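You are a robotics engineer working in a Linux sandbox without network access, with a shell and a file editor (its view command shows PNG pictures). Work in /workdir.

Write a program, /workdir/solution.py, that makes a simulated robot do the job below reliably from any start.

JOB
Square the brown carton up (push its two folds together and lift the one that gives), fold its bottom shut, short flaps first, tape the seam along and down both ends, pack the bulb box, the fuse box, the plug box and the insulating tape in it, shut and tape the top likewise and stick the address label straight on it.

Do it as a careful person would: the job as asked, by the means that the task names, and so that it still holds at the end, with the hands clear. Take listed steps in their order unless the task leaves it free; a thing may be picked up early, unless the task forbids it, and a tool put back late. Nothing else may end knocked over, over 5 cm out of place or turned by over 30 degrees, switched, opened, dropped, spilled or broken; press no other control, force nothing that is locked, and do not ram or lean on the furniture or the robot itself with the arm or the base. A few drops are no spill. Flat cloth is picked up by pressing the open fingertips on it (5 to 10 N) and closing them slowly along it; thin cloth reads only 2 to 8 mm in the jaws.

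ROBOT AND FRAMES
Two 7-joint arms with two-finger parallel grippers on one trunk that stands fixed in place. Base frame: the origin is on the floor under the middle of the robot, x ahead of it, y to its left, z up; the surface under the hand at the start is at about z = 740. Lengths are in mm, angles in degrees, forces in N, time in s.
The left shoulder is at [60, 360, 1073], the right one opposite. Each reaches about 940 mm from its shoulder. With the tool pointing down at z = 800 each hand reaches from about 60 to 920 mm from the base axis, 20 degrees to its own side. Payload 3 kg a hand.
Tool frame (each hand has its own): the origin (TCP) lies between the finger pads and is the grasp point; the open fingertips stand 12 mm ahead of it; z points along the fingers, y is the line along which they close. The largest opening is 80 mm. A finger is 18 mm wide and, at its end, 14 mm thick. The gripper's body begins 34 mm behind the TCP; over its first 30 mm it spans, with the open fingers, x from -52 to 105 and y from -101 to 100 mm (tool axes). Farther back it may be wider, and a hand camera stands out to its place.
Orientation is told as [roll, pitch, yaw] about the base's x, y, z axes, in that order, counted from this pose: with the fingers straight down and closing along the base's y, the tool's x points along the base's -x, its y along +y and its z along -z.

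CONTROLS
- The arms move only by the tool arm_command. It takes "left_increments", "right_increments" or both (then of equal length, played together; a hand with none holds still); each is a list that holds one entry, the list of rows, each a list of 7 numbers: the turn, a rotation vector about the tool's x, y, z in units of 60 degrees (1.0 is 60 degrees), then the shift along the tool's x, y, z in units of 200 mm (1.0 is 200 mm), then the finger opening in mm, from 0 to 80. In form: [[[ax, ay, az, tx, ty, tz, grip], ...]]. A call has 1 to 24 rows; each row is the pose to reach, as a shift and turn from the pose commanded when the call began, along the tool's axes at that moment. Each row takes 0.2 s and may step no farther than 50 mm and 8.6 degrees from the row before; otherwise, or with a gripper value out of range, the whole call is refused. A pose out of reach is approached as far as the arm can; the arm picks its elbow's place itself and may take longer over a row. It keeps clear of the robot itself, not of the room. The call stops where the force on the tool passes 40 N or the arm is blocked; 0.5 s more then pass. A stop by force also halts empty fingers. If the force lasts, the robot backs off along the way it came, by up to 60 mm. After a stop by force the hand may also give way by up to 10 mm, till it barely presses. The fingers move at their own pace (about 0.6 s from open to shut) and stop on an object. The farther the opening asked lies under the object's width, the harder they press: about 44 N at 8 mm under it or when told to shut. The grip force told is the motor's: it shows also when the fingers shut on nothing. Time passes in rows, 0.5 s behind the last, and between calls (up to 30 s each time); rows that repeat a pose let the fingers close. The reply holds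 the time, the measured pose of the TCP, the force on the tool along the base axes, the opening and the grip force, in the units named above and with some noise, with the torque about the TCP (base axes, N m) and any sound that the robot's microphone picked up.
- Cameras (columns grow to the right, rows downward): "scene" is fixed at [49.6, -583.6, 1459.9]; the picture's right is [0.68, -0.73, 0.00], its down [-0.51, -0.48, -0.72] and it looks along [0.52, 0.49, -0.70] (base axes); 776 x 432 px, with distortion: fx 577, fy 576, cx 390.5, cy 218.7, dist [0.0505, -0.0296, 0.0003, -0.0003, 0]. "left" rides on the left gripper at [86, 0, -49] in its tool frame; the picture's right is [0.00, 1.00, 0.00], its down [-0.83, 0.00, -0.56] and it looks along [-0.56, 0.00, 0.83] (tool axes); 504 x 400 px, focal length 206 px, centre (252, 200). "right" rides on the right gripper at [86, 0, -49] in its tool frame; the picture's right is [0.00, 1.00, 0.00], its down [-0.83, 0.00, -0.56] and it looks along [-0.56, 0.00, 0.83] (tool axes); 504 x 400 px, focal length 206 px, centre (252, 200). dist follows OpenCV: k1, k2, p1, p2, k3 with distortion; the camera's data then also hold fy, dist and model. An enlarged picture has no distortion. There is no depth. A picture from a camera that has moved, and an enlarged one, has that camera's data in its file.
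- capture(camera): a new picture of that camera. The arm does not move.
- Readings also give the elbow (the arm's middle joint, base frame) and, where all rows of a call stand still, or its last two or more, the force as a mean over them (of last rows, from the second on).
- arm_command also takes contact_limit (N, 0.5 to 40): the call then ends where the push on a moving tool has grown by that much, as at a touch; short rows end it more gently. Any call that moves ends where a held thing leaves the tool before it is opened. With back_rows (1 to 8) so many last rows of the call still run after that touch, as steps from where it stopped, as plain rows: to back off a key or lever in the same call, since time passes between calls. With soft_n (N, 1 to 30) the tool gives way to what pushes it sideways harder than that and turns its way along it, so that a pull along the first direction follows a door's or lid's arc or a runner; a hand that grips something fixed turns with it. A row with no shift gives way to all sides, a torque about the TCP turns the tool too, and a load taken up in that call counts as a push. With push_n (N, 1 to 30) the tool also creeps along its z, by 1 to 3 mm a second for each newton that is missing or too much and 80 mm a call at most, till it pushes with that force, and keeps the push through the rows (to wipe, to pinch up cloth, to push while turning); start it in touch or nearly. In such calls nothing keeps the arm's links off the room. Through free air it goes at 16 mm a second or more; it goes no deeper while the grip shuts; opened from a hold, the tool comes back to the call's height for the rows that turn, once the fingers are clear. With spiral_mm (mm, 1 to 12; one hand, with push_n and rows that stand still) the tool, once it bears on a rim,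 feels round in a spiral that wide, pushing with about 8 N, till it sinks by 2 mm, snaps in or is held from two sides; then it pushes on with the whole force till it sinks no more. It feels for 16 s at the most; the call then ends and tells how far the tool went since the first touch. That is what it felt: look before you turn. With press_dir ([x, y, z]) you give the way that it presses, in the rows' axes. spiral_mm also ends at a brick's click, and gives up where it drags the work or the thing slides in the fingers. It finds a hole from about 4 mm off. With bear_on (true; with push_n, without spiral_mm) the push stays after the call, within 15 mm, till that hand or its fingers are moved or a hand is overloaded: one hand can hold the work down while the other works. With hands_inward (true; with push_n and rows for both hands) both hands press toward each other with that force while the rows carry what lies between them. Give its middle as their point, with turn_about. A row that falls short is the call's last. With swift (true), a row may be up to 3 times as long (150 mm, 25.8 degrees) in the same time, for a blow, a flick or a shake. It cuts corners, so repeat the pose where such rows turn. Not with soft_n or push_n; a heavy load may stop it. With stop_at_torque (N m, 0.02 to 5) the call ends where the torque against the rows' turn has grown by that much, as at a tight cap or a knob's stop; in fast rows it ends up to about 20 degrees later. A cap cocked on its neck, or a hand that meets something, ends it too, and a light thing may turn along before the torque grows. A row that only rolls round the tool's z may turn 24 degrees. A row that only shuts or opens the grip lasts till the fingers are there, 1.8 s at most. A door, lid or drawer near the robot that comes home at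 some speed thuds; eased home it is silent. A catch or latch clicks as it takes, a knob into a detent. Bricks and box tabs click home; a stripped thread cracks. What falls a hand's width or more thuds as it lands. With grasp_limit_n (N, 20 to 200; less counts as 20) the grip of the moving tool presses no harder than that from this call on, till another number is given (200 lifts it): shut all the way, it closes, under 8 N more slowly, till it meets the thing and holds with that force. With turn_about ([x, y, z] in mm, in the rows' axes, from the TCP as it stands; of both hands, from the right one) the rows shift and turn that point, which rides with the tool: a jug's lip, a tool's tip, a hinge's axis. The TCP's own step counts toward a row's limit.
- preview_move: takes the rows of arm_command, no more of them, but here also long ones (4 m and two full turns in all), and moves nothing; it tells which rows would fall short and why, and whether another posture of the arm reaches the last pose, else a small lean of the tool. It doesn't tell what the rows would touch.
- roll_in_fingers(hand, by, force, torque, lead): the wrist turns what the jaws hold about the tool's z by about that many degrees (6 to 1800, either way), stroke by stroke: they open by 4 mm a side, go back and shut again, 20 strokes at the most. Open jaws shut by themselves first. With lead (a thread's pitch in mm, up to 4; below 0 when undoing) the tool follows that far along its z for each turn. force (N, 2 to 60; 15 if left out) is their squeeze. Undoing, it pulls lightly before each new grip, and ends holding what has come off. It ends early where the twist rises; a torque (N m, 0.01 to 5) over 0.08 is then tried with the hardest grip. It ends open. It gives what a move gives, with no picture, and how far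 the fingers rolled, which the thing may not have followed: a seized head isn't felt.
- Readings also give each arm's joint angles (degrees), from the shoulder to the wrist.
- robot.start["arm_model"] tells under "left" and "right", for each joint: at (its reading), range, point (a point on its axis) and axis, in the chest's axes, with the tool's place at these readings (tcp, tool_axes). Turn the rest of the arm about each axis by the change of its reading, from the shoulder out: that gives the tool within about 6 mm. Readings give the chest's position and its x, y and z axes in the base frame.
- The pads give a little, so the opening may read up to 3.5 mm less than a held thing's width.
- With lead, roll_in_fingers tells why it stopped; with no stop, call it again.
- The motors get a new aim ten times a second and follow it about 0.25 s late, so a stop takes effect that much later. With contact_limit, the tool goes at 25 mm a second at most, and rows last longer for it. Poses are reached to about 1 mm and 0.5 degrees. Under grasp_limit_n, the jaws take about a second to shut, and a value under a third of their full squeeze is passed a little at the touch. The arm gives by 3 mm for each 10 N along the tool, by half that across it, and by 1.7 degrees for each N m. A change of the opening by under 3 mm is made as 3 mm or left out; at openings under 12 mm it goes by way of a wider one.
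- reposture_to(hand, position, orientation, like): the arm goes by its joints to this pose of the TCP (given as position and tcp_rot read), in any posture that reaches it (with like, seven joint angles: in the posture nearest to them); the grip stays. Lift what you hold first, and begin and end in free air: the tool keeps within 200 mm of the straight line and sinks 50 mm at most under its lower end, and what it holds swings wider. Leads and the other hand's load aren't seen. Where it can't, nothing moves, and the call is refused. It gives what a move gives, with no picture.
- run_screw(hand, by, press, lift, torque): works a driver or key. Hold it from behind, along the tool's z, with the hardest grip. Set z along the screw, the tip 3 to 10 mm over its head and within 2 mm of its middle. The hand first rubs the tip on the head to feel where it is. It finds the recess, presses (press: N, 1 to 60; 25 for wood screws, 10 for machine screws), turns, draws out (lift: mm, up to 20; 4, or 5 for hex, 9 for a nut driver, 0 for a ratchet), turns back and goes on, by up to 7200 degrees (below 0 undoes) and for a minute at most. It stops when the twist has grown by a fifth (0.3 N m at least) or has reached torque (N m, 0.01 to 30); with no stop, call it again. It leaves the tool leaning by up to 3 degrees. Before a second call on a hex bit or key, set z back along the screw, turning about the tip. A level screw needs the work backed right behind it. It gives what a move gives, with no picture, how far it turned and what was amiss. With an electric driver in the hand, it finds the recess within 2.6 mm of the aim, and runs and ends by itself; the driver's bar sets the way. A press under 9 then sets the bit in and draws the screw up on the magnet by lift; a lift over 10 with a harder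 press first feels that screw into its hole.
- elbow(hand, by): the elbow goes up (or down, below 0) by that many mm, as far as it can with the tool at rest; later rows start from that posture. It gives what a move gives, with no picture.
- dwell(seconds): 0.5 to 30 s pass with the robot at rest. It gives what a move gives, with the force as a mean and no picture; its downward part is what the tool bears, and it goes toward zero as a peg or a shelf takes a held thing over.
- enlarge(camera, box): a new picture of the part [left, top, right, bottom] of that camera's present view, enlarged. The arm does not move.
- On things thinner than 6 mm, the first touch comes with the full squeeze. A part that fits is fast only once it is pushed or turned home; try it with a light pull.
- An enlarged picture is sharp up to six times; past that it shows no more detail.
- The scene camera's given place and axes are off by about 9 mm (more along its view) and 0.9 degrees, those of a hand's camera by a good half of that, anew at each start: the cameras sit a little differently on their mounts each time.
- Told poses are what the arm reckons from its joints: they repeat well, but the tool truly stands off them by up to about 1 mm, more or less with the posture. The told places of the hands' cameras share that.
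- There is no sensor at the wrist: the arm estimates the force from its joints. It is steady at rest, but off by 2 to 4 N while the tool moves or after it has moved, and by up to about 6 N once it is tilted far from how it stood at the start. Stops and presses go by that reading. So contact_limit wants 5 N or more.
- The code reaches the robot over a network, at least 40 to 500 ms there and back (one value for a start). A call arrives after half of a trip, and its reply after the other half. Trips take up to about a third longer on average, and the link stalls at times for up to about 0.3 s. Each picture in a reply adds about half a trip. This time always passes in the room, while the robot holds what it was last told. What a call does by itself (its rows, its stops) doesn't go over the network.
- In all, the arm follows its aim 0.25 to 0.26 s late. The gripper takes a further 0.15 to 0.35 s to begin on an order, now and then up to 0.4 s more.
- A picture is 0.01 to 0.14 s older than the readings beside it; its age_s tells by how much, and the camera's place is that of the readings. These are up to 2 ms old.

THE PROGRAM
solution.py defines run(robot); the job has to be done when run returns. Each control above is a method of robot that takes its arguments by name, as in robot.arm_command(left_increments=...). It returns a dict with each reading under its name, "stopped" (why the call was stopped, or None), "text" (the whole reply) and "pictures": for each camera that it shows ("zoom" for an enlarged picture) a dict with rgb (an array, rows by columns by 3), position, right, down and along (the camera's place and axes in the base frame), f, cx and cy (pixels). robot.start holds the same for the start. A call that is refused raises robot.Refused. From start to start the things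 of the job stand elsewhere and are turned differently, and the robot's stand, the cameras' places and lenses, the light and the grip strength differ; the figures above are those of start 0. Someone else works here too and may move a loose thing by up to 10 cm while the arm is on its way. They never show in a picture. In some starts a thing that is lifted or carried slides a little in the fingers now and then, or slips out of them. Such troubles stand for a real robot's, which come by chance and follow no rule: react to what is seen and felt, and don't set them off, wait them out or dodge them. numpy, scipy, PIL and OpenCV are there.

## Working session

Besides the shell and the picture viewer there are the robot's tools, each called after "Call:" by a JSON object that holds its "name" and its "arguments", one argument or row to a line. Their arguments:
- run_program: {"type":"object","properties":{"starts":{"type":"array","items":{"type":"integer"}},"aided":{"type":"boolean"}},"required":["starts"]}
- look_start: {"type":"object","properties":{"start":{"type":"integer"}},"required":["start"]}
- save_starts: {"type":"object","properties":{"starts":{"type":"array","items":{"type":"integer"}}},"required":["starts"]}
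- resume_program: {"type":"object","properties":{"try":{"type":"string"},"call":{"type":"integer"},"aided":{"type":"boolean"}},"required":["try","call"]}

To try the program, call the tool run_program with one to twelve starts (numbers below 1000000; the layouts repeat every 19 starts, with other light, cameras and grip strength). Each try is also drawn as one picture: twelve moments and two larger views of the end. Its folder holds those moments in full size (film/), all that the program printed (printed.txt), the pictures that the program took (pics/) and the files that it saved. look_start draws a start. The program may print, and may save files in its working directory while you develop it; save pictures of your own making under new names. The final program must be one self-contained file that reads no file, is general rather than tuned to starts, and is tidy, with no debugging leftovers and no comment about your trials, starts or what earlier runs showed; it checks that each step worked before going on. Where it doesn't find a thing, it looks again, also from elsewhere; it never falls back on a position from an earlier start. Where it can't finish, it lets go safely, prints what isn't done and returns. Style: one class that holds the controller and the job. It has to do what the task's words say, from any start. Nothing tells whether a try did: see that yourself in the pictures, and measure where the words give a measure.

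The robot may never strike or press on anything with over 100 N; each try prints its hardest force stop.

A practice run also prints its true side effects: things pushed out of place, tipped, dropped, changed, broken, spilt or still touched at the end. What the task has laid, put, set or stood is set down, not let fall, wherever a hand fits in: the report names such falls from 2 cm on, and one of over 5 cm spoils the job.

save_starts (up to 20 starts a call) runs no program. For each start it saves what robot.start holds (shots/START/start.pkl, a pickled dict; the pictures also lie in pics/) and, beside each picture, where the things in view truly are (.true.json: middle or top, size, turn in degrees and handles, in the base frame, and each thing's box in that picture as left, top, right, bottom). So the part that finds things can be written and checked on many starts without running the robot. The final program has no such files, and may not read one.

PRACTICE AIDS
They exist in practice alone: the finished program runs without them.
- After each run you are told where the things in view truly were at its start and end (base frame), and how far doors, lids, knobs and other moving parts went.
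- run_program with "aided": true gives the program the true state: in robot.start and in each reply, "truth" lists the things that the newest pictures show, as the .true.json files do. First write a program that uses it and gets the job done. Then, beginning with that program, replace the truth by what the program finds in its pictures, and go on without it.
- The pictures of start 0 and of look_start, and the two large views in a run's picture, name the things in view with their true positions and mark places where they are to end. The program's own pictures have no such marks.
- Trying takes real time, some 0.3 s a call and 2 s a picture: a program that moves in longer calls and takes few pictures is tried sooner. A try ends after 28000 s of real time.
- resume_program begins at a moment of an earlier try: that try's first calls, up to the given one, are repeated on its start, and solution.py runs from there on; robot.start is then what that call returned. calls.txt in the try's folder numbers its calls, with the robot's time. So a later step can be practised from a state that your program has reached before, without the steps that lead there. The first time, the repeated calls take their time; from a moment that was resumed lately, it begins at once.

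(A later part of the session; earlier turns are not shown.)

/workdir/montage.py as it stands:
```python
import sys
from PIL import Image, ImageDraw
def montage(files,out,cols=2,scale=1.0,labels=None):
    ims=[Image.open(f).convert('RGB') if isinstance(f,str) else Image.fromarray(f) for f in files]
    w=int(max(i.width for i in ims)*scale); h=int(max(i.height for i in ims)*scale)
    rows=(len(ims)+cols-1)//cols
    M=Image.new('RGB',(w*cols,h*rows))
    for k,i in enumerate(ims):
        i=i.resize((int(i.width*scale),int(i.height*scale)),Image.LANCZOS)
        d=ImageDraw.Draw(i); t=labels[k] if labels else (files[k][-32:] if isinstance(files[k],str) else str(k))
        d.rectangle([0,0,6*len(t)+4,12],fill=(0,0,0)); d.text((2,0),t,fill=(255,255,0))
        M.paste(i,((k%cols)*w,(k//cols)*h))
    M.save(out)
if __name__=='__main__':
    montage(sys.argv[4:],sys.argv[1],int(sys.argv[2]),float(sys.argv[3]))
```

View /workdir/runs/126_start165/film.png

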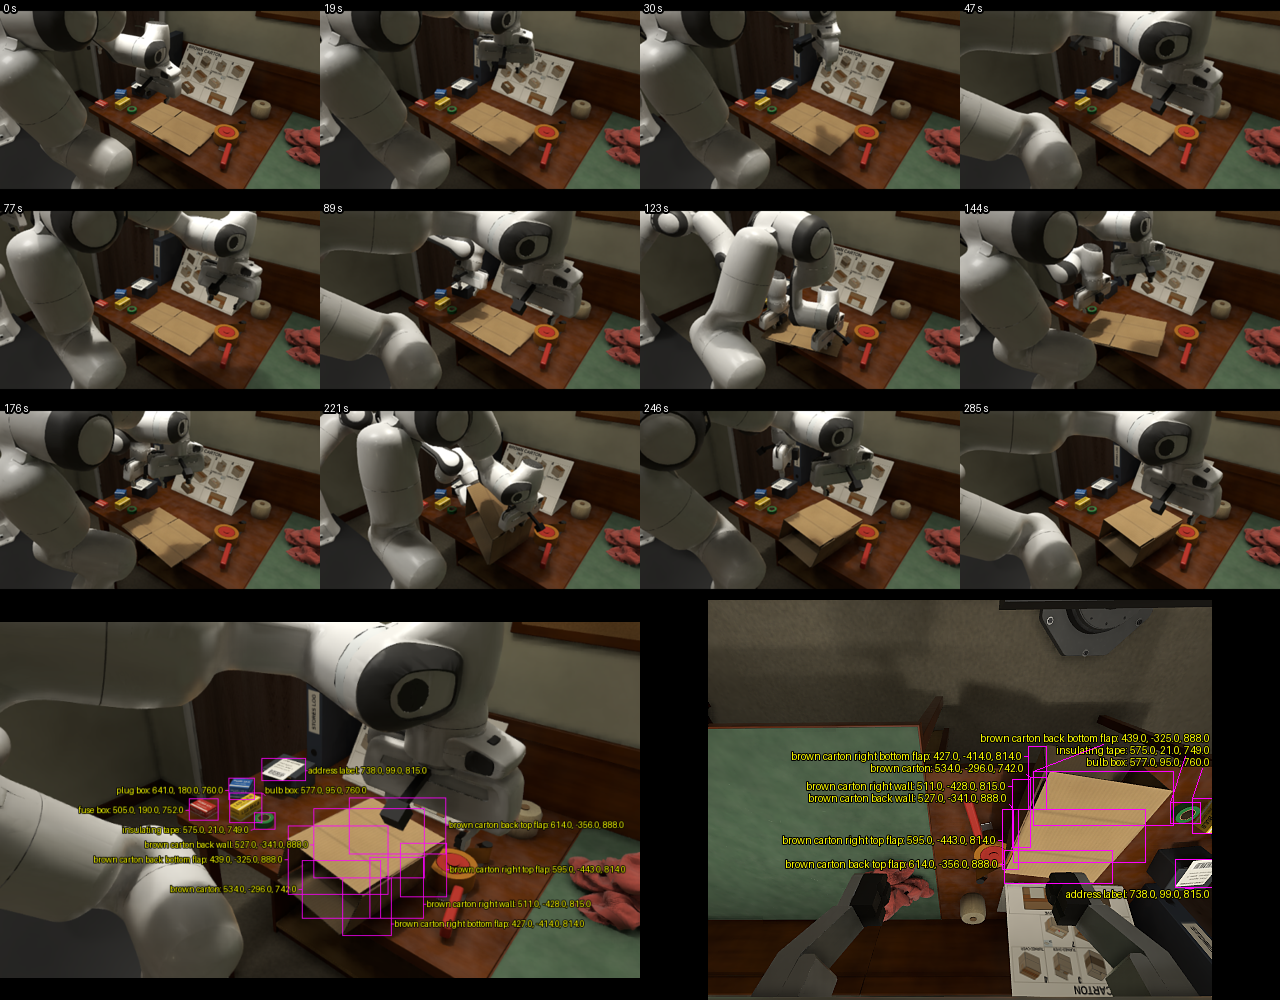

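```bash
cd /workdir && grep -n "" runs/126_start165/log.txt | sed -n '/station \[543/,/FAIL/p' | cut -c1-330; grep -n "def " src/c2_find.py src/c_vision.py src/b_motion.py src/a_head.py | awk -F'def ' '{print $1 $2}' | sed 's/(.*//' | tr -s ' ' | tr '\n' ' '
```

```text
103:# station [543 -230.9 -9.8]
104:96 repostu t176   |l [536 -86 987] [-2 3 -81] F[0 -1 0] T[-0.11 -0.19 0.19] w79.7 g0 q[31 25 14 97 -7 62 -33]
105:97 repostu t178   |l [577 -35 892] [0 0 -100] F[0 1 2] T[-0.05 0.04 0.15] w79.7 g0 q[28 30 11 104 -7 46 -58]
106:98 repostu t180   |r [510 -426 893] [0 0 80] F[0 0 1] T[-0.12 0.01 -0.08] w79.5 g0 q[0 3 -9 146 1 32 -89]
107:99 arm_com t182   |l [577 -35 813] [0 0 -100] F[0 0 2] T[-0.2 0.04 -0.01] w39.7 g0 q[28 39 10 103 -9 39 -57] |r [509 -427 813] [0 0 80] F[-1 0 0] T[-0.14 -0.22 -0.16] w39.5 g0 q[-7 15 -2 146 2 19 -90]
108:100 arm_com t185 {'contact_limit': 15}  |l [576 -35 769] [0 0 -100] F[0 0 2] T[-0.27 0.0 0.26] w39.7 g0 q[29 44 9 102 -10 35 -56] |r [510 -426 770] [0 0 80] F[0 -1 1] T[-0.11 -0.3 0.01] w39.5 g0 q[-7 23 -1 144 2 13 -90]
109:101 arm_com t187   |l [577 -35 753] [0 0 -100] F[0 1 0] T[-0.28 0.06 0.28] w39.7 g0 q[29 46 8 101 -11 34 -56] |r [510 -426 754] [0 0 80] F[-1 2 1] T[-0.14 -0.27 0.22] w39.5 g0 q[-7 26 -1 143 2 11 -90]
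110:102 arm_com t189   |l [579 -39 752] [0 1 -100] F[2 23 4] T[-0.11 -0.15 -0.21] w39.7 g0 q[30 47 8 100 -11 35 -55] |r [510 -420 754] [0 0 80] F[-6 -24 1] T[-0.22 -0.2 0.13] w39.5 g0 q[-6 26 -1 143 2 11 -88]
111:103 arm_com t192   |l [577 -37 758] [0 0 -100] F[1 9 -3] T[0.0 -0.14 -0.14] w39.7 g0 q[29 46 9 101 -11 35 -55] |r [511 -417 794] [0 0 80] F[-4 -10 0] T[-0.24 -0.19 0.05] w39.5 g0 q[-6 19 -1 145 1 17 -88]
112:104 arm_com t197   |l [556 -168 869] [0 -28 -100] F[1 10 4] T[-0.12 0.2 0.06] w39.8 g0 q[18 44 30 98 8 29 -68] |r [506 -452 881] [0 0 80] F[-1 -4 4] T[-0.18 -0.04 -0.11] w39.5 g0 q[-9 4 -3 146 0 29 -92]
113:105 arm_com t200   |l [547 -226 908] [0 -47 -100] F[-1 13 10] T[-0.4 0.39 0.06] w39.8 g0 q[8 53 48 95 16 21 -80] |r [512 -417 902] [0 -7 80] F[-2 -4 12] T[0.19 -0.08 -0.11] w39.5 g1 q[-8 2 0 146 13 33 -100]
114:106 dwell t221 {'seconds': 20}  |l [546 -227 906] [0 -47 -100] F[0 10 7] T[-0.33 0.29 0.14] w39.8 g0 q[8 53 48 95 16 21 -80] |r [512 -417 902] [0 -7 80] F[-1 -4 12] T[0.21 -0.02 -0.03] w39.5 g0 q[-8 2 0 146 13 33 -100]
115:107 arm_com t224   |l [553 -184 820] [0 -38 -100] F[3 12 5] T[0.06 0.16 0.1] w39.7 g0 q[11 55 39 97 12 19 -79] |r [503 -471 893] [0 0 80] F[-2 -2 10] T[-0.18 0.07 0.12] w39.7 g0 q[-10 3 -4 146 1 31 -95]
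116:108 arm_com t226   |l [554 -176 786] [0 -38 -100] F[2 8 3] T[0.18 0.08 0.26] w39.7 g0 q[11 59 39 96 11 17 -81] |r [507 -449 901] [0 0 80] F[-2 -3 10] T[-0.08 0.08 0.2] w39.7 g1 q[-9 2 -2 146 0 32 -92]
117:109 arm_com t228   |l [555 -164 788] [0 -38 -100] F[0 1 1] T[-0.05 0.2 0.1] w39.7 g0 q[9 58 40 98 11 17 -82] |r [503 -465 899] [0 0 80] F[0 2 0] T[-0.35 0.03 0.05] w39.5 g0 q[-10 2 -3 146 0 32 -94]
118:110 arm_com t231   |l [559 -135 954] [0 -38 -100] F[0 1 1] T[-0.11 0.23 0.17] w39.7 g0 q[0 37 46 106 17 30 -78] |r [498 -494 1066] [0 0 80] F[-1 1 -1] T[-0.13 -0.08 -0.01] w39.5 g0 q[-11 -15 -6 136 -2 59 -96]
119:111 repostu t233   |l [508 -172 1007] [-10 -18 -83] F[0 1 0] T[-0.02 0.01 -0.02] w39.7 g0 q[18 29 33 96 4 51 -41]
120:112 repostu t234   |l [464 -174 1108] [0 -1 -62] F[0 0 -1] T[0.07 0.11 -0.02] w39.7 g0 q[37 21 19 86 -7 73 -5]
121:113 repostu t236   |r [456 -421 1109] [0 -1 58] F[1 -1 -1] T[0.0 -0.05 -0.17] w39.5 g0 q[-9 -28 0 141 1 66 -68]
122:114 arm_com t238   |l [464 -174 1108] [0 -1 -62] F[-1 0 0] T[-0.23 0.06 0.09] w79.7 g0 q[37 21 19 86 -7 73 -5] |r [456 -420 1109] [0 -1 58] F[1 -1 0] T[-0.04 -0.04 -0.1] w79.5 g0 q[-9 -28 0 141 1 66 -67]
123:115 enlarge t0 {'camera': 'left'} 
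124:116 enlarge t0 {'camera': 'right'} 
125:117 enlarge t0 {'camera': 'left'} 
126:118 enlarge t0 {'camera': 'right'} 
127:# carton lying [529.5 -319.4 -99.8] moved [-1.6 -19.5 -0 ] err [0 0 0] skew 17.6 [-6 5 2 -1] ly0.46 ly0.89 ly0.39 W72/108/72 F-/-0/0/0 z742.0 tilt0
128:119 capture t0 {'camera': 'left'} 
129:120 capture t0 {'camera': 'right'} 
130:# FAIL RuntimeError('the carton did not stay square') square_up:1369
src/c2_find.py:4: camera_pose src/c2_find.py:9: face src/c2_find.py:23: look src/c2_find.py:38: shape_of src/c2_find.py:46: note src/c2_find.py:54: all_but src/c2_find.py:59: survey src/c2_find.py:91: find_things src/c2_find.py:120: see_box_file src/c2_find.py:127: calibrate src/c2_find.py:131: build src/c2_find.py:142: short_wall_left src/c2_find.py:144: darkness src/c2_find.py:153: desk_edge src/c2_find.py:162: find_near src/c2_find.py:177: find_again src/c2_find.py:201: find_inside src/c2_find.py:212: seems_moved src/c2_find.py:217: see_goods src/c2_find.py:228: see_carton src/c2_find.py:252: note_carton src/c2_find.py:256: measure_carton src/c2_find.py:258: build src/c_vision.py:4: view_from src/c_vision.py:17: camera src/c_vision.py:23: project src/c_vision.py:30: sample src/c_vision.py:36: silhouette src/c_vision.py:41: likeness src/c_vision.py:55: colour_score src/c_vision.py:67: spots_of src/c_vision.py:95: search src/c_vision.py:101: grid src/c_vision.py:121: outline src/c_vision.py:159: on_solids src/c_vision.py:163: edge_peaks src/c_vision.py:180: fit src/c_vision.py:213: locate src/b_motion.py:1: __init__ src/b_motion.py:24: pose src/b_motion.py:28: angles src/b_motion.py:31: opening src/b_motion.py:34: move src/b_motion.py:57: play src/b_motion.py:68: grip src/b_motion.py:71: lower src/b_motion.py:83: feel src/b_motion.py:92: retrace src/b_motion.py:102: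 rise src/b_motion.py:111: reposture src/b_motion.py:122: stage src/b_motion.py:144: routes src/b_motion.py:148: gap src/b_motion.py:166: perform src/b_motion.py:173: chain_of src/b_motion.py:181: forward src/b_motion.py:195: toward src/b_motion.py:209: arm_spheres src/b_motion.py:223: part_of src/b_motion.py:226: own_gap src/b_motion.py:231: gap_between src/b_motion.py:237: obstacles src/b_motion.py:240: postures_for src/b_motion.py:271: rate src/b_motion.py:331: parked src/b_motion.py:337: route src/b_motion.py:342: room src/a_head.py:69:vec src/a_head.py:73:unit src/a_head.py:77:sin src/a_head.py:81:cos src/a_head.py:85:wrap src/a_head.py:89:heading src/a_head.py:93:about src/a_head.py:97:yawed src/a_head.py:101:axes_from src/a_head.py:105:roll_pitch_yaw src/a_head.py:111:angle_between src/a_head.py:115:solid src/a_head.py:119:moved src/a_head.py:123:placed src/a_head.py:127:laid_out src/a_head.py:134:stacked src/a_head.py:138:carton_shape src/a_head.py:162:goods_shape src/a_head.py:166:gun_shape src/a_head.py:183:held_gun_shape src/a_head.py:189:label_shape src/a_head.py:195:ways_to_lie src/a_head.py:204:leaflet_shape src/a_head.py:217:prism src/a_head.py:225:ray_depths src/a_head.py:236:gaps src/a_head.py:249:corners_of src/a_head.py:254:bounds src/a_head.py:259:hand_spheres src/a_head.py:270:hand_points src/a_head.py:281:penalty src/a_head.py:287:rows_between src/a_head.py:304:increment src/a_head.py:310:pose_at src/a_head.py:315:at_place src/a_head.py:320:touching src/a_head.py:325:shifted src/a_head.py:329:leaning src/a_head.py:334:both 
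```

```bash
cd /workdir && cat src/c2_find.py
```

```text
    # ------------------------------------------------------------------ finding things

    @staticmethod
    def camera_pose(target, distance, azimuth, elevation, roll=0):
        along = heading(azimuth) * cos(elevation) - UP * sin(elevation)
        axes = axes_from(along, np.cross(along, heading(azimuth + 90))) @ yawed(roll) @ CAMERA_AXES.T
        return touching(vec(*target) - distance * along, axes, CAMERA_AT, 80)

    def face(self, target, distances, azimuths, elevations, hands=HANDS, **still):
        """Brings a camera to bear on a point, in the easiest of the ways given.  Gives its hand."""
        options = []
        for hand, distance, elevation, roll in itertools.product(hands, distances, elevations, (0, 90, -90, 180)):
            legs = [{hand: [self.camera_pose(target * UP, distance, 0, elevation, roll)]}]
            places = [(*target[:2], azimuth) for azimuth in azimuths]
            options += [(cost + 0.005 * abs(roll), hand, at_place(legs, place))
                        for cost, place in zip(self.rate(legs, places, but=())[0], places)]
        options = [(cost + self.cost_of([dict(legs[0], **still)]), hand, legs)
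                   for cost, hand, legs in sorted(options, key=lambda option: option[0])[:8]]
        _, hand, legs = min(options, key=lambda option: option[0])
        self.perform([dict(legs[0], **still)])
        return hand

    def look(self, hand, solids=None, margin=45):
        """A view from where the hand is: all of it, or enlarged to the solids and a margin round them."""
        if solids is None:
            return self.view_from(hand, self.robot.capture(camera=hand)['pictures'][hand], self.opening(hand))
        position, axes = self.pose(hand)
        lens = self.lens[hand]
        centre = vec(lens['cx'], lens['cy'])
        local = (corners_of(solids) - position - axes @ CAMERA_AT) @ axes @ CAMERA_AXES
        around = np.vstack([local + (margin, margin, 0), local - (margin, margin, 0)])
        pixels = np.clip(centre + lens['f'] * around[:, :2] / np.maximum(around[:, 2:], 30), 0, 2 * centre)
        half = centre * np.clip((np.ptp(pixels, axis=0) / (2 * centre)).max(), 0.2, 0.99)
        middle = np.clip((pixels.min(0) + pixels.max(0)) / 2, half + 0.5, 2 * centre - half - 0.5)
        reply = self.robot.enlarge(camera=hand, box=[*(middle - half).tolist(), *(middle + half).tolist()])
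        return self.view_from(hand, reply['pictures']['zoom'], self.opening(hand))

    def shape_of(self, name, lie=None):
        if name == 'carton':
            return carton_shape(self.stance, self.skew, self.flaps)
        if name in self.lies:
            lie = self.lies[name] if lie is None else lie
            return goods_shape(name, lie) if name in GOODS else gun_shape(lie)
        return label_shape() if name == 'label' else leaflet_shape()

    def note(self, name, place):
        """Records where a thing is, and what the arms have to keep clear of there."""
        shape = self.shape_of(name)
        self.places[name] = vec(*place)
        self.things[name] = placed([bounds(shape)] if name in ('carton', 'label') else shape, place)
        if name == 'leaflet':
            self.things[name] += placed(BACK_OF_DESK, (*place[:2], 0))

    def all_but(self, name):
        """The solids of all things but one, with the carton and the label as they are shaped."""
        return (self.obstacles(name, 'carton', 'label') + placed(self.shape_of('carton'), self.places['carton'])
                + placed(label_shape(20), self.places['label']) * (name != 'label'))

    def survey(self):
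        """Looks the desk over with both hands, finds the things and how the cameras sit on their mounts."""
        self.things = {'unknown': [solid((600, 0, 820), (400, 900, 80)), solid((950, 0, 900), (280, 900, 150))]}
        if not self.places:
            self.play([{hand: [(self.aim[hand][0] + vec(-100, 0, 70), FINGERS_DOWN, 80)] for hand in HANDS}])
        tour = [('right', (480, -270, 740), 470, 0, 85), ('right', (520, -520, 760), 420, 10, 85),
                ('right', (650, -270, 780), 460, 55, 56), ('right', (700, -270, 800), 470, 0, 50),
                ('right', (650, -270, 780), 460, -55, 56), ('left', (450, 20, 740), 470, 0, 85),
                ('left', (620, -50, 780), 460, 35, 56), ('left', (700, -120, 800), 470, -30, 50),
                ('left', (580, -130, 780), 460, -90, 56)]
        spare = [('left', (520, 220, 740), 470, 0, 80), ('right', (560, -100, 740), 470, 30, 75),
                 ('right', (420, -450, 740), 470, -20, 80)]
        views = []
        for stops in (tour, spare):
            for hand, target, *way in stops:
                self.perform([{hand: [self.camera_pose(target, *way)]}])
                views += [self.look(hand), self.look(hand, [solid(target, ORIGIN)], 0.48 * way[0])]
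            missing = self.find_things(views)
            if not missing:
                break
        else:
            raise RuntimeError('cannot find the ' + ' or the '.join(missing))
        del self.things['unknown']
        self.see_box_file(views)
        for hand, name in (('right', 'tape gun'), ('left', 'bulb box')):
            target = (self.places[name] + self.places['carton']) / 2 * (1, 1, 0) + TABLE * UP
            self.perform([{hand: [self.camera_pose(target, 240, 0, 75)]}])
            views.append(self.look(hand))
        self.calibrate(views, list(self.places))
        self.desk = self.desk_edge(views[0])
        return True

    def find_things(self, views):
        """Finds the things roughly, sets the cameras right by them, and finds them again.  Gives what is missing."""
        areas = {'leaflet': ((780, -200, 0), (250, 300), 25, 25), 'tape gun': ((500, -350, 0), (280, 400), 180, 12),
                 'carton': ((500, -150, -90), (280, 400), 90, 25), 'label': ((600, 50, 0), (300, 400), 90, 16)}
        areas.update({name: ((520, 50, 0), (320, 430), 0 if 'tape' in name else 90, 13) for name in GOODS})
        wide = views[::2]
        steep = [view for view in wide if view['axes'][2, 2] < -0.95]
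        known = []
        for name, area in areas.items():
            shown = wide if name in ('leaflet', 'tape gun') else steep
            found = self.search(shown, self.shape_of(name), *area, known, 8)
            self.note(name, max(found, key=lambda hit: hit[0])[1])
            known += placed(self.shape_of(name), self.places[name]) * (name != 'carton')
        self.calibrate(views, ['carton', 'tape gun', 'label', 'bulb box', 'fuse box', 'insulating tape'])
        missing = []
        for name, (_, _, turn, step) in areas.items():
            others = [part for other in areas if other != name
                      for part in placed(self.shape_of(other), self.places[other])]
            reach = {'leaflet': (50, 200), 'tape gun': 200}.get(name, 2 * step)
            _, place = self.locate(views, self.shape_of(name), self.places[name], reach,
                                   15 if name in ('leaflet', 'carton', 'label') else turn, step, others)
            if place is None:
                missing.append(name)
            else:
                self.note(name, place)
        if 'carton' not in missing:
            self.note('carton', self.short_wall_left(steep, self.places['carton']))
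        return missing

    def see_box_file(self, views):
        """Where the box file isn't seen, all the room beside the leaflet counts as taken."""
        foot = self.places['leaflet'] * (1, 1, 0)
        others = [part for name in ('leaflet', 'label') for part in placed(self.shape_of(name), self.places[name])]
        quality, place = self.locate(views, BOX_FILE, foot + 320 * LEFT, (70, 110), 0, 12, others)
        self.things['box file'] = placed(FROM_BOX_FILE, place if quality > 0.12 else foot + (-30, 248, 0))

    def calibrate(self, views, names):
        """Fits the cameras' mounts and the places of the named things to the views, all together."""
        shapes = [self.shape_of(name) for name in names]

        def build(values):
            solids = [part for shape, place in zip(shapes, values[12:].reshape(-1, 3)) for part in placed(shape, place)]
            return solids, {'left': values[:6], 'right': values[6:12]}

        start = np.concatenate([self.mounts[hand] for hand in HANDS] + [self.places[name] for name in names])
        values = self.fit(views, build, start, [4, 4, 7, 0.4, 0.4, 0.4] * 2 + [15, 15, 8] * len(names),
                          reaches=(16, 12, 8, 5, 3, 3))[0]
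        self.mounts = build(values)[1]
        for name, place in zip(names, values[12:].reshape(-1, 3)):
            self.note(name, place)

    def short_wall_left(self, views, place):
        """The flat carton's place, turned so that its dark slits lie where the shape has them."""
        def darkness(yaw):
            lines = [solid((x, y, 10), ORIGIN) for x in np.arange(-47, -26.0) for y in (-110, -90, -70, 70, 90, 110)]
            points = next(stacked(placed(lines, (*place[:2], yaw))))
            levels = np.array([self.sample(view['rgb'], self.project(view, points)[None])[0].sum(1) for view in views])
            levels = levels.reshape(len(views), -1, 6)
            return np.mean(1 - (levels.min(1) + 1) / (np.median(levels, 1) + 1))

        return vec(*place[:2], wrap(max((place[2], place[2] + 180), key=darkness)))

    def desk_edge(self, view):
        """How far ahead of the robot the desk begins."""
        xs = np.arange(180, 600.0, 3)
        ys = np.linspace(self.places['tape gun'][1], self.places['label'][1], 40)
        points = np.array([[(x, y, TABLE) for x in xs] for y in ys])
        wood = np.nan_to_num(self.sample(self.likeness(view, 'wood'), self.project(view, points))) > 0.3
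        runs = cv2.erode(wood.astype(np.uint8), np.ones((1, 5), np.uint8), anchor=(0, 0))
        return np.percentile(xs[runs.argmax(1)][runs.any(1)], 35)

    def find_near(self, hand, name, tolerance):
        """Looks for a loose thing from where the hand is, and tells whether it lies within a tolerance of where
        it was noted.  One that isn't seen near there is sought anew."""
        shape, before = self.shape_of(name), self.places[name]
        turn = {'insulating tape': 0, 'plug box': 90}.get(name, 20)
        view = self.look(hand, placed(shape, before), 30)
        _, place = self.locate([view], shape, before, 14, turn, 7, self.obstacles(name))
        shift = np.inf if place is None else np.linalg.norm((place - before) * (1, 1, 0.7))
        if shift < 2.5 * tolerance:
            self.note(name, place)
        else:
            self.retrace()
            self.find_again(name)
        return shift < tolerance

    def find_again(self, name):
        """Looks from above, and then from round about, for a loose thing that is not where it was.  It may have
        come to lie on another side."""
        before = self.places[name]
        self.things.pop(name, None)
        views = []
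        for azimuth, elevation, reach in ((0, 85, 170), (-55, 65, 280), (55, 65, 400)):
            hand = self.face(vec(*before[:2], TABLE), (380, 440), azimuth + vec(-20, 0, 20), (elevation,))
            views += [self.look(hand), self.look(hand, [solid((*before[:2], TABLE), ORIGIN)], 220)]
            if name in GOODS and self.stance == 'upright' and self.find_inside(views, name):
                self.jumbled = True
                return
            turn = {'insulating tape': 0, 'tape gun': 180, 'label': 180}.get(name, 90)
            hits = [(*self.locate(views, self.shape_of(name, lie), before, reach, turn, 13, self.all_but(name)), lie)
                    for lie in ways_to_lie(name)]
            quality, place, lie = max(hits, key=lambda hit: hit[0] * (1.3 if hit[2] == self.lies.get(name) else 1))
            if quality > 0.2 and (azimuth or (quality > 0.3 and lie == self.lies.get(name))):
                break
        if quality < 0.12:
            self.note(name, before)
            raise RuntimeError('cannot find the ' + name)
        self.lies[name] = lie
        self.note(name, place)

    def find_inside(self, views, name):
        """Whether the views show one of the goods in the open carton.  If so, it counts as packed."""
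        x, y, z = np.mgrid[-104:105:4, -70:71:4, :1]
        opening = laid_out(np.column_stack([x.ravel(), y.ravel(), z.ravel() + self.top() - TABLE]),
                           self.places['carton'][None])
        area = 16 * max(np.sum(self.sample(self.likeness(view, GOODS[name][1]), self.project(view, opening)) > 0.5)
                        for view in views)
        if area > 150:
            self.packed.add(name)
        return area > 150

    def seems_moved(self, views, name):
        turn = 0 if name == 'insulating tape' else 90
        quality, place = self.locate(views, self.shape_of(name), self.places[name], 110, turn, 13, self.all_but(name))
        return quality > 0.12 and np.linalg.norm((place - self.places[name])[:2]) > 30

    def see_goods(self, in_doubt):
        """Glances at the unpacked goods, and seeks anew those that seem to have moved: in doubt, all of them."""
        names = [name for name in GOODS if name in self.things]
        views = [self.look(hand) for hand in HANDS if names and not in_doubt]
        for name in [name for name in names if in_doubt or self.seems_moved(views, name)]:
            try:
                self.find_again(name)
            except RuntimeError as trouble:
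                print(f'Trouble: {trouble}')
                self.note(name, self.places[name])

    def see_carton(self, *outcomes):
        """Looks at the carton from both sides and measures it.  The outcomes say what may have changed."""
        before = dict(stance=self.stance, place=self.places['carton'], skew=self.skew, flaps=self.flaps)
        guesses = [dict(before, **outcome) for outcome in outcomes or ({},)]
        boxes = [placed([bounds(carton_shape(g['stance'], g['skew'], g['flaps']))], g['place'])[0] for g in guesses]
        self.things['carton'] = boxes
        target = boxes[0][0] + 10 * UP
        distance, elevation = (440, 62) if guesses[0]['skew'] > 60 else (400, 55)
        legs = [{'left': [self.camera_pose(target * UP, distance, -62, elevation)],
                 'right': [self.camera_pose(target * UP, distance, 58, elevation)]}]
        places = [(*target[:2], turn) for turn in (0, -15, 15, -30, 30)]
        costs = self.rate(legs, places, but=())[0] + (0, 1, 1, 2, 2)
        for index in costs.argsort()[:3]:
            self.perform(at_place(legs, places[index]))
            fits = []
            for reach, turn in ((30, 10), (140, 60)):
                shown = [i for i, box in enumerate(boxes) if reach > 100 or np.linalg.norm(box[0] - boxes[0][0]) < 45]
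                views = [self.look(hand, [boxes[i] for i in shown], reach + 10) for hand in HANDS]
                fits += [self.measure_carton(views, reach, turn, **guesses[i]) for i in shown]
                quality, state = max(fits, key=lambda fit: fit[0])
                if quality > (0.65 if reach < 100 else 0.52):
                    return self.note_carton(**state)
        raise RuntimeError('cannot find the carton')

    def note_carton(self, stance, place, skew, flaps):
        self.stance, self.skew, self.flaps = stance, skew, vec(*flaps)
        self.note('carton', place)

    def measure_carton(self, views, reach, turn, stance, place, skew, flaps):
        """Fits the carton's place, its skew and its upper flaps to the views.  Gives how well, and these."""
        def build(values):
            return placed(carton_shape(stance, values[3], values[4:]), values[:3]), None

        flat = skew > 80
        spread = (15, 15, 8, 0.01 if flat else 4, *[0.01 if flat or np.allclose(flaps, SHUT, 0, 1) else 10] * 4)
        hits = self.search(views, carton_shape(stance, skew, flaps), place, reach, turn, 12)
        fits = [self.fit(views, build, [*found, skew, *flaps], spread, self.obstacles('carton'), (14, 9, 5, 3))
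                for _, found in [(0, place)] + hits]
        return max(((good.sum() / (seen.sum() + 20), dict(stance=stance, place=v[:3], skew=v[3], flaps=v[4:]))
                    for v, seen, good in fits), key=lambda fit: fit[0], default=(0, None))
```

```bash
cd /workdir && cat src/c_vision.py; sed -n 1,66p src/a_head.py; sed -n 183,216p src/a_head.py; cat t44.py | head -40
```

```text
    # ------------------------------------------------------------------ seeing

    @staticmethod
    def view_from(hand, picture, opening):
        """A picture with what the search needs: smoothed pixels, chroma and the hand's own fingers."""
        rgb = cv2.GaussianBlur(picture['rgb'].astype(np.float32), (0, 0), 0.8)
        logs = np.log(cv2.GaussianBlur(rgb, (0, 0), 0.8) + 4)
        eye = vec(*picture['position'])
        axes = np.column_stack([picture['right'], picture['down'], picture['along']])
        tool = axes @ CAMERA_AXES.T
        fingers = [solid((0, k * (opening / 2 + 14), -14), (13, 18, 29)) for k in (-1, 1)]
        fingers.append(solid((0, 0, -60), (26, 110, 30)))
        return {'hand': hand, 'rgb': rgb, 'chroma': logs[..., [0, 2]] - logs[..., [1]], 'likeness': {},
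                'position': eye, 'axes': axes, 'f': picture['f'], 'centre': vec(picture['cx'], picture['cy']) - 0.5,
                'fingers': moved(fingers, eye - tool @ CAMERA_AT, tool)}

    def camera(self, view, mounts=None):
        """The camera's place and axes, corrected for how it sits on its mount."""
        mount = (mounts or self.mounts)[view['hand']]
        return (view['position'] + view['axes'] @ mount[:3],
                view['axes'] @ Rotation.from_rotvec(np.radians(mount[3:])).as_matrix())

    def project(self, view, points, mounts=None):
        eye, axes = self.camera(view, mounts)
        local = (points - eye) @ axes
        depth = local[..., 2:]
        return view['centre'] + view['f'] * local[..., :2] / np.where(depth > 20, depth, 1e-3)

    @staticmethod
    def sample(image, pixels, outside=0.0):
        flat = np.clip(pixels, -1e4, 1e4).reshape(-1, pixels.shape[-2], 2).astype(np.float32)
        parts = [cv2.remap(image, flat[i:i + 30000], None, cv2.INTER_LINEAR, borderValue=(outside,) * 3)
                 for i in range(0, len(flat), 30000)]
        return np.concatenate(parts).reshape(pixels.shape[:-1] + image.shape[2:])

    def silhouette(self, view, corners):
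        """Which pixels a convex thing with these corners covers."""
        hull = cv2.convexHull(np.clip(self.project(view, corners), -1e4, 1e4).astype(np.int32))
        return cv2.fillConvexPoly(np.zeros(view['rgb'].shape[:2], np.uint8), hull, 1) > 0

    def likeness(self, view, colour):
        """How much each pixel looks like the colour, from 0 to 1; nan where the fingers hide it."""
        if colour not in view['likeness']:
            red, blue, red_spread, blue_spread = COLOURS[colour]
            off = ((view['chroma'] - (red, blue)) / (red_spread, blue_spread)) ** 2
            like = np.exp(-0.25 * off.sum(-1) ** 2 / 2).astype(np.float32)
            if colour == 'white':
                level = view['rgb'].mean(-1)
                like *= np.clip(level / np.percentile(level, 97) * 3 - 1, 0, 1)
            for finger in view['fingers'][:2]:
                like[self.silhouette(view, corners_of([finger]))] = np.nan
            view['likeness'][colour] = like
        return view['likeness'][colour]

    def colour_score(self, views, spots, places):
        """For each place, how well the spots (colour, weight, points of a shape) match the views."""
        places = np.asarray(places, float)
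        score = np.zeros(len(places))
        for colour, weight, points in spots:
            world = laid_out(points, places)
            seen = np.concatenate([self.sample(self.likeness(view, colour), self.project(view, world), np.nan)
                                   for view in views], 1)
            score += weight * np.nansum(seen, 1) / (np.isfinite(seen).sum(1) + 0.15 * len(points))
        return score

    @staticmethod
    def spots_of(shape):
        """Points on a shape that show its colours and, for a plain shape, points around it that must not."""
        rng, spots = np.random.default_rng(0), []
        colours = sorted({s[3] for s in shape if s[3]})
        for colour in colours:
            parts = [s for s in shape if s[3] == colour]
            points = []
            for centre, axes, half, _, sides in parts:
                local = rng.uniform(-1, 1, (max(60 // len(parts), 10), 3))
                if half.min() > 5 and axes[2, 2] > 0.5:
                    local[:, :2] *= 0.85 / np.linalg.norm(local[:, :2], np.inf if sides == 4 else 2, 1, True)
                    local[:, 2] = 1
                else:
                    local = np.sign(local) * np.abs(local) ** 0.4 * (0.93 if sides == 4 else 0.65)
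                points.append(centre + local * half @ axes.T)
            points = np.vstack(points)
            lids = [s for s in shape if s[3] is None]
            if lids:
                points = points[ray_depths(1000 * UP, points, lids).min(1) > 1]
            spots.append((colour, 1 / len(colours), points))
        if len(shape) < 5:
            centre, axes, half, colour, sides = shape[0]
            ring = np.array([heading(turn) for turn in range(0, 360, 12)])
            ring /= np.linalg.norm(ring, np.inf if sides == 4 else 2, 1, True)
            order = [1, 2, 0] if half.argmin() == 0 else [0, 1, 2]
            spots.append((colour, -0.6, centre + ring * (half[order] + 14) @ axes[:, order].T))
        return spots

    def search(self, views, shape, middle, reach, turn, step, others=(), count=3):
        """The few best places of a shape by its colours, within reach and turn of a place."""
        spots = self.spots_of(shape)
        radius = max(np.linalg.norm(points[:, :2], axis=1).max() for _, _, points in spots)
        steps = vec(step, step, min(np.degrees(step / radius), 30))

        def grid(centre, spans, pitch):
            lines = [c + p * np.arange(-(span // p), span // p + 1) for c, span, p in zip(centre, spans, pitch)]
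            return np.array(list(itertools.product(*lines)))

        places = grid(middle, (*np.broadcast_to(reach, 2), turn), steps)
        places = places[gaps(np.column_stack([places[:, :2], np.full(len(places), TABLE + 25)]), others) > 8]
        few = [(colour, weight, points[::6]) for colour, weight, points in spots]
        rough = np.concatenate([self.colour_score(views, few, places[i:i + 20000])
                                for i in range(0, len(places), 20000)])
        places = places[rough.argsort()[-4000:]]
        scores = self.colour_score(views, spots, places)
        found = []
        for _ in range(count):
            best = places[scores.argmax()]
            near = grid(best, steps * (1, 1, turn > 0), steps / 3.01)
            fine = self.colour_score(views, spots, near)
            found.append((fine.max(), near[fine.argmax()]))
            scores[(np.abs(places - best) < 2.5 * steps).all(1)] = -1
        return [(score, place) for score, place in found if score > 0.6 * max(s for s, _ in found)]

    def outline(self, view, solids, others, mounts=None):
        """Points on the visible outlines of the coloured solids: owner, own coordinates, image normal."""
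        eye, camera_axes = self.camera(view, mounts)
        owners, spots, tangents = [], [], []
        for index, (centre, axes, half, colour, sides) in enumerate(solids):
            if colour is None:
                continue
            seen_from = (eye - centre) @ axes / half
            corners, normals = prism(sides)
            front = normals @ seen_from[:2] > 1
            edges = [((*corners[i], -1), (*corners[i], 1)) for i in range(sides) if front[i] != front[i - 1]]
            edges += [((*corners[i], z), (*corners[(i + 1) % sides], z))
                      for z in (-1, 1) for i in range(sides) if front[i] != (z * seen_from[2] > 1)]
            scale = view['f'] / max(np.linalg.norm(eye - centre), 100)
            for start, end in np.array(edges).reshape(-1, 2, 3):
                tangent = axes @ ((end - start) * half)
                length = np.linalg.norm(tangent)
                number = min(int(length * scale / 6 + 0.7), 40) if length > 5 else 0
                for share in (np.arange(number) + 0.5) / max(number, 1):
                    owners.append(index)
                    spots.append(start + share * (end - start))
                    tangents.append(tangent)
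        owners, spots = np.array(owners, int), np.array(spots).reshape(-1, 3)
        points = self.on_solids(solids, owners, spots)
        outward = np.cross(points - eye, np.array(tangents).reshape(-1, 3))
        inward = np.array([solids[i][0] for i in owners]).reshape(-1, 3) - points
        outward *= -np.sign((outward * inward).sum(1, keepdims=True)) / np.linalg.norm(outward, axis=1, keepdims=True)
        distance = np.linalg.norm(points - eye, axis=1, keepdims=True)
        beside = points + outward * np.maximum(distance * 2.5 / view['f'], 2.5)
        free = ray_depths(eye, beside, solids).min(1) > 1 + 8 / distance[:, 0]
        free &= ray_depths(eye, points, list(others) + view['fingers']).min(1) > 1
        free &= (ray_depths(eye, points, solids) > 1 - 2 / distance).all(1)
        pixels = self.project(view, points, mounts)
        free &= ((pixels > 4) & (pixels < vec(*view['rgb'].shape[1::-1]) - 5)).all(1)
        normals = (outward @ camera_axes)[free, :2]
        return owners[free], spots[free], normals / np.linalg.norm(normals, axis=1, keepdims=True)

    @staticmethod
    def on_solids(solids, owners, spots):
        centres, axes, halves = stacked(solids)
        return centres[owners] + np.einsum('nij,nj->ni', axes[owners], spots * halves[owners])

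    def edge_peaks(self, view, pixels, normals, colours, reach):
        """Offsets along the normals, and strengths, of the picture's edges near outline points."""
        offsets = np.arange(-reach - 2, reach + 3.0)
        line = pixels[:, None] + normals[:, None] * offsets[:, None]
        across = (normals @ ((0, 1), (-1, 0)))[:, None]
        profile = sum(self.sample(view['rgb'], line + k * across, np.nan) for k in (-2, 0, 2)) / 3
        slope = np.nan_to_num(np.linalg.norm(profile[:, 2:] - profile[:, :-2], axis=-1))
        before, here, after = slope[:, :-2], slope[:, 1:-1], slope[:, 2:]
        peak = (here > before) & (here >= after)
        where = offsets[2:-2] + 0.5 * (before - after) / np.where(peak, before - 2 * here + after, -1) * peak
        contrast = (here / (np.nan_to_num(profile[:, 2:-2].mean(-1)) + 25)) ** 2
        inside = np.zeros(here.shape)
        for colour in set(colours):
            mine = colours == colour
            inside[mine] = self.sample(self.likeness(view, colour), line[mine, 2:-2] - 4 * normals[mine, None])
        return where, peak * contrast / (contrast + 0.012) * (0.3 + 0.7 * np.nan_to_num(inside))

    def fit(self, views, build, start, spread, others=(), reaches=(12, 6, 3)):
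        """Adjusts the parameters of build(parameters) -> (solids, mounts) until its outlines lie on edges.
        Returns them, and for each solid how many outline points are visible and how many lie on an edge."""
        start, spread = np.array(start, float), np.array(spread, float)
        now = start.copy()
        for reach in reaches:
            solids, mounts = build(now)
            nudged = [build(now + 0.05 * step) for step in np.eye(len(now))]
            rows = []
            for view in views:
                owners, spots, normals = self.outline(view, solids, others, mounts)
                if len(owners):
                    pixels = self.project(view, self.on_solids(solids, owners, spots), mounts)
                    shifts = [self.project(view, self.on_solids(s, owners, spots), m) - pixels for s, m in nudged]
                    colours = np.array([solids[i][3] for i in owners])
                    rows.append((owners, np.einsum('kni,ni->nk', np.array(shifts) / 0.05, normals),
                                 *self.edge_peaks(view, pixels, normals, colours, reach)))
            if not rows:
                return now, np.zeros(len(solids)), np.zeros(len(solids))
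            owners, slopes, where, strength = (np.concatenate(part) for part in zip(*rows))
            change = np.zeros(len(now))
            for width in np.geomspace(reach / 2, reach / 4, 8):
                miss = where - (slopes @ change)[:, None]
                pull = strength * np.exp(-0.5 * (miss / width) ** 2)
                pull /= pull.sum(1, keepdims=True) + 0.15
                weight = 0.25 / width ** 2
                normal = weight * slopes.T @ (slopes * pull.sum(1, keepdims=True)) + np.diag(spread ** -2)
                change = np.linalg.solve(normal, weight * slopes.T @ (pull * where).sum(1)
                                         + (start - now) / spread ** 2)
            now += change
        on_edge = (np.minimum(strength / 0.25, 1) * (np.abs(where - (slopes @ change)[:, None]) < 1.5)).max(1)
        return now, np.bincount(owners, minlength=len(solids)), np.bincount(owners, on_edge, len(solids))

    def locate(self, views, shape, middle, reach, turn, step, others=()):
        """How well the views show a rigid shape, and its place: None if they don't show it."""
        best = (0.0, None)
        for place in [middle] + [found for _, found in self.search(views, shape, middle, reach, turn, step, others, 5)]:
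            place, seen, good = self.fit(views, lambda p: (placed(shape, p), None), place,
                                         (step, step, 15 if turn else 1e-3), others)
            colour = self.colour_score(views, self.spots_of(shape), [place])[0]
            support = good.sum() / (seen.sum() + 5)
            if support > 0.3 and colour > (0.2 if support < 0.6 else 0.05) and colour * support ** 2 > best[0]:
                best = (colour * support ** 2, place)
        return best

"""Erects a flat carton, packs it, tapes it and labels it, with two arms.

Lengths are in mm, angles in degrees.  A pose is (position, axes, finger opening).  A place is
(x, y, yaw) on the table.  A solid is (centre, axes, half sizes, colour, number of sides).
"""
import functools
import itertools
import re

import cv2
import numpy as np
from scipy.spatial.transform import Rotation

TABLE = 740.0
AHEAD, LEFT, UP = np.eye(3)
ORIGIN = np.zeros(3)
FINGERS_DOWN = np.diag([-1.0, 1.0, -1.0])
HANDS = ('left', 'right')
SIDE = {'left': 1, 'right': -1}

# The hand camera in the tool frame: its place, and its right, down and along as columns.
CAMERA_AT = np.array([86.0, 0.0, -49.0])
CAMERA_AXES = np.array([[0.0, -0.8269, -0.5623], [1.0, 0.0, 0.0], [0.0, -0.5623, 0.8269]])

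# Mean and spread of log(red / green) and log(blue / green).
COLOURS = {
    'kraft': (0.21, -0.40, 0.11, 0.14), 'wood': (0.60, -0.60, 0.14, 0.35),
    'white': (0.01, -0.07, 0.08, 0.08), 'slate': (-0.12, 0.10, 0.14, 0.16),
    'yellow': (0.15, -1.05, 0.12, 0.35), 'red': (0.88, -0.15, 0.35, 0.13),
    'blue': (-0.45, 0.40, 0.22, 0.18), 'green': (-0.58, -0.54, 0.32, 0.28),
    'orange': (0.43, -0.85, 0.10, 0.25), 'crimson': (0.97, -0.21, 0.33, 0.16),
}

# The carton: inner half sizes, card thickness, half heights of the walls, lengths of the flaps.
HALF_LENGTH, HALF_WIDTH, CARD = 110.0, 75.0, 3.5
LONG_WALL, SHORT_WALL, LONG_FLAP, SHORT_FLAP = 50.5, 46.5, 75.0, 77.0
MIDDLE_LEVEL = {'lying': TABLE + HALF_WIDTH + CARD, 'inverted': TABLE + LONG_WALL + LONG_FLAP,
                'on end': TABLE + HALF_LENGTH + CARD, 'upright': TABLE + LONG_WALL + CARD / 2}
OPEN, SPREAD, SPRUNG, SHUT = (0, 0, 0, 0), (-52, 0, -52, 0), (51, 90, 51, 90), (90, 90, 90, 90)

# Size and colour of what is packed.
GOODS = {
    'bulb box': ((85, 40, 40), 'yellow'), 'fuse box': ((66, 42, 24), 'crimson'),
    'plug box': ((60, 52, 40), 'blue'), 'insulating tape': ((54, 54, 19), 'green'),
}
# Where each goes in the carton: how far left of its middle, on what, and how long it may lie across.
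SLOTS = {'bulb box': (-29, None, 85), 'fuse box': (-32, 'bulb box', 66),
         'plug box': (45, None, 54), 'insulating tape': (42, 'plug box', 54)}
LABEL_LEVEL, LABEL_ASIDE = TABLE + 75, 36.0

# The tape gun, in the frame of a hand that comes square on its handle: its roller, and spheres (x, y, z, radius)
# that fill it.  Its seat is how it lies in the jaws: shifted along x and z, and pitched.  It is taken at the
# pitch to which its weight would turn it.
GUN_SEAT = np.array([22.8, -7.0, 17.3])
ROLLER, ROLLER_RADIUS, HANDLE = np.array([-194.2, -36.5, 0.0]), 12.0, 22.0
ROLLER_OUT = HALF_LENGTH + CARD + ROLLER_RADIUS
GUN_SPHERES = np.array([(-91, 27, 0, 56), (-160, -15, 0, 28), (-188, -32, 0, 20), (45, 0, 0, 18), (88, 0, 0, 18)])

# A comfortable posture, the spread of the postures that are tried, and where an idle hand waits.
EASY_POSTURE = np.array([0.0, -10, 0, 125, 0, 65, -20])
POSTURE_SPREAD = np.array([45.0, 30, 45, 15, 85, 30, 70])
PARKED = {hand: (np.array([330.0, 560 * SIDE[hand], 1130]), FINGERS_DOWN, 80) for hand in HANDS}
ARM, UPPER_ARM, FOREARM, WRIST, WRIST_AND_HAND = np.s_[:11, :6, 6:13, 10:11, 11:]
TRUNK = (np.array([[0.0, 0, 900]]), np.array([150.0]))
NO_LOAD = np.zeros((0, 4))
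NO_GO = 100
def held_gun_shape(seat):
    """The tape gun in the tool frame."""
    axes = about(LEFT, seat[2]) @ FINGERS_DOWN
    return moved(gun_shape(), vec(seat[0], 0, seat[1]) - 29 * axes[:, 2], axes)


def label_shape(thickness=0.4):
    """The label, its length along x, and the feeder under it."""
    return [solid((0, 0, LABEL_LEVEL - TABLE + 0.2 - thickness / 2), (57, 38, thickness / 2), colour='white'),
            solid((26, 0, 37), (59, 60, 37))]


def ways_to_lie(name):
    """How a loose thing can lie, the usual way first: a size with the height last, or the gun's roll."""
    if name not in GOODS:
        return [0, 180, 90, -90] if name == 'tape gun' else [None]
    size = GOODS[name][0]
    others = {other for other in itertools.permutations(size) if other[0] >= other[1]} - {size}
    return [size] + sorted(others) * name.endswith('box')


def leaflet_shape():
    """The standing leaflet, from the middle of its foot; it leans toward x."""
    lean = about(LEFT, 28.5)
    return [solid(lean @ vec(1, 0, 151), (1, 210.5, 151), lean, 'white')]


# The back of the desk is kept clear of as a whole: seen from the leaflet's foot, and from the box file beside it.
BACK_OF_DESK = [solid((360, 610, 160), (300, 400, 160)), solid((290, -610, 45), (300, 400, 45)),
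                solid((330, 0, 400), (100, 1000, 400))]
BOX_FILE = [solid((0, 0, 150), (1, 30, 150), colour='slate'), solid((120, 0, 150), (119, 30, 150), colour='slate')]
FROM_BOX_FILE = [solid((290, 362, 160), (300, 400, 160))]


import sys,glob,time; A=sys.argv[1:]; sys.argv=sys.argv[:1]
from t42 import *
np.set_printoptions(linewidth=200,suppress=True,precision=1)
def state(run,phase,pk=None):
    n,st=pickle.load(open(f'runs/{run}/state{phase}.pkl','rb')); P=Packer.__new__(Packer); P.__dict__.update(st)
    if pk: P.__dict__.update(pickle.load(open(sorted(glob.glob(f'runs/{run}/v*_{pk}.pkl'))[-1],'rb'))['state'])
    P.now={h+'_joint angles':[-17,-42,-16,147,-11,75,-26] for h in HANDS}; P.now.update({h+'_gripper_width':80 for h in HANDS})
    return P
if __name__=='__main__':
    P=state('113_start142',13,'carton'); name='insulating tape'
    print(P.places,P.desk)
    for where in ((616.5,37.9,-3),(569,96,-3),(554,90,-3)):
        P.note(name,where); print('---',where)
        others=P.obstacles(name,'carton'); solids=others+placed(P.shape_of('carton'),P.places['carton'])
        for turn,holds,poses,costs in P.grasps(name,P.places[name],solids):
            ok=np.flatnonzero(costs<NO_GO); b=costs.argmin()
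            print(turn,'best',holds[b],'%.0f'%costs[b],'pitches',sorted(set(holds[ok,0].astype(int).tolist())),{h:[int(P.cost_of([{h:[P.over(poses[i]),poses[i]]}],P.small_things())) for i in ok[::2]] for h in HANDS})
        t=time.time(); w=P.next_transfer(name); print('next',w[0] and (w[0][:2],w[0][4]),w[1],time.time()-t)
```

```bash
cd /workdir && ls runs/126_start165/pics/*.png | head -30 | xargs -n1 basename | tr '\n' ' '; python3 - <<'E'
import glob,numpy as np
from PIL import Image
from montage import montage
f=[x for x in sorted(glob.glob('runs/126_start165/pics/*.png')) if 'zoom' not in x and '000_' not in x][:11]
montage(f,'v/a.png',3,0.9,[x.split('/')[-1] for x in f])
E
```

```text
000_left.png 000_right.png 000_scene.png 007_right.png 008_zoom.png 012_right.png 013_zoom.png 016_right.png 017_zoom.png 022_right.png 023_zoom.png 028_right.png 029_zoom.png 038_left.png 039_zoom.png 044_left.png 045_zoom.png 050_left.png 051_zoom.png 056_left.png 057_zoom.png 065_right.png 073_left.png 092_zoom.png 093_zoom.png 094_left.png 095_right.png 112_zoom.png 113_zoom.png 114_left.png 
```

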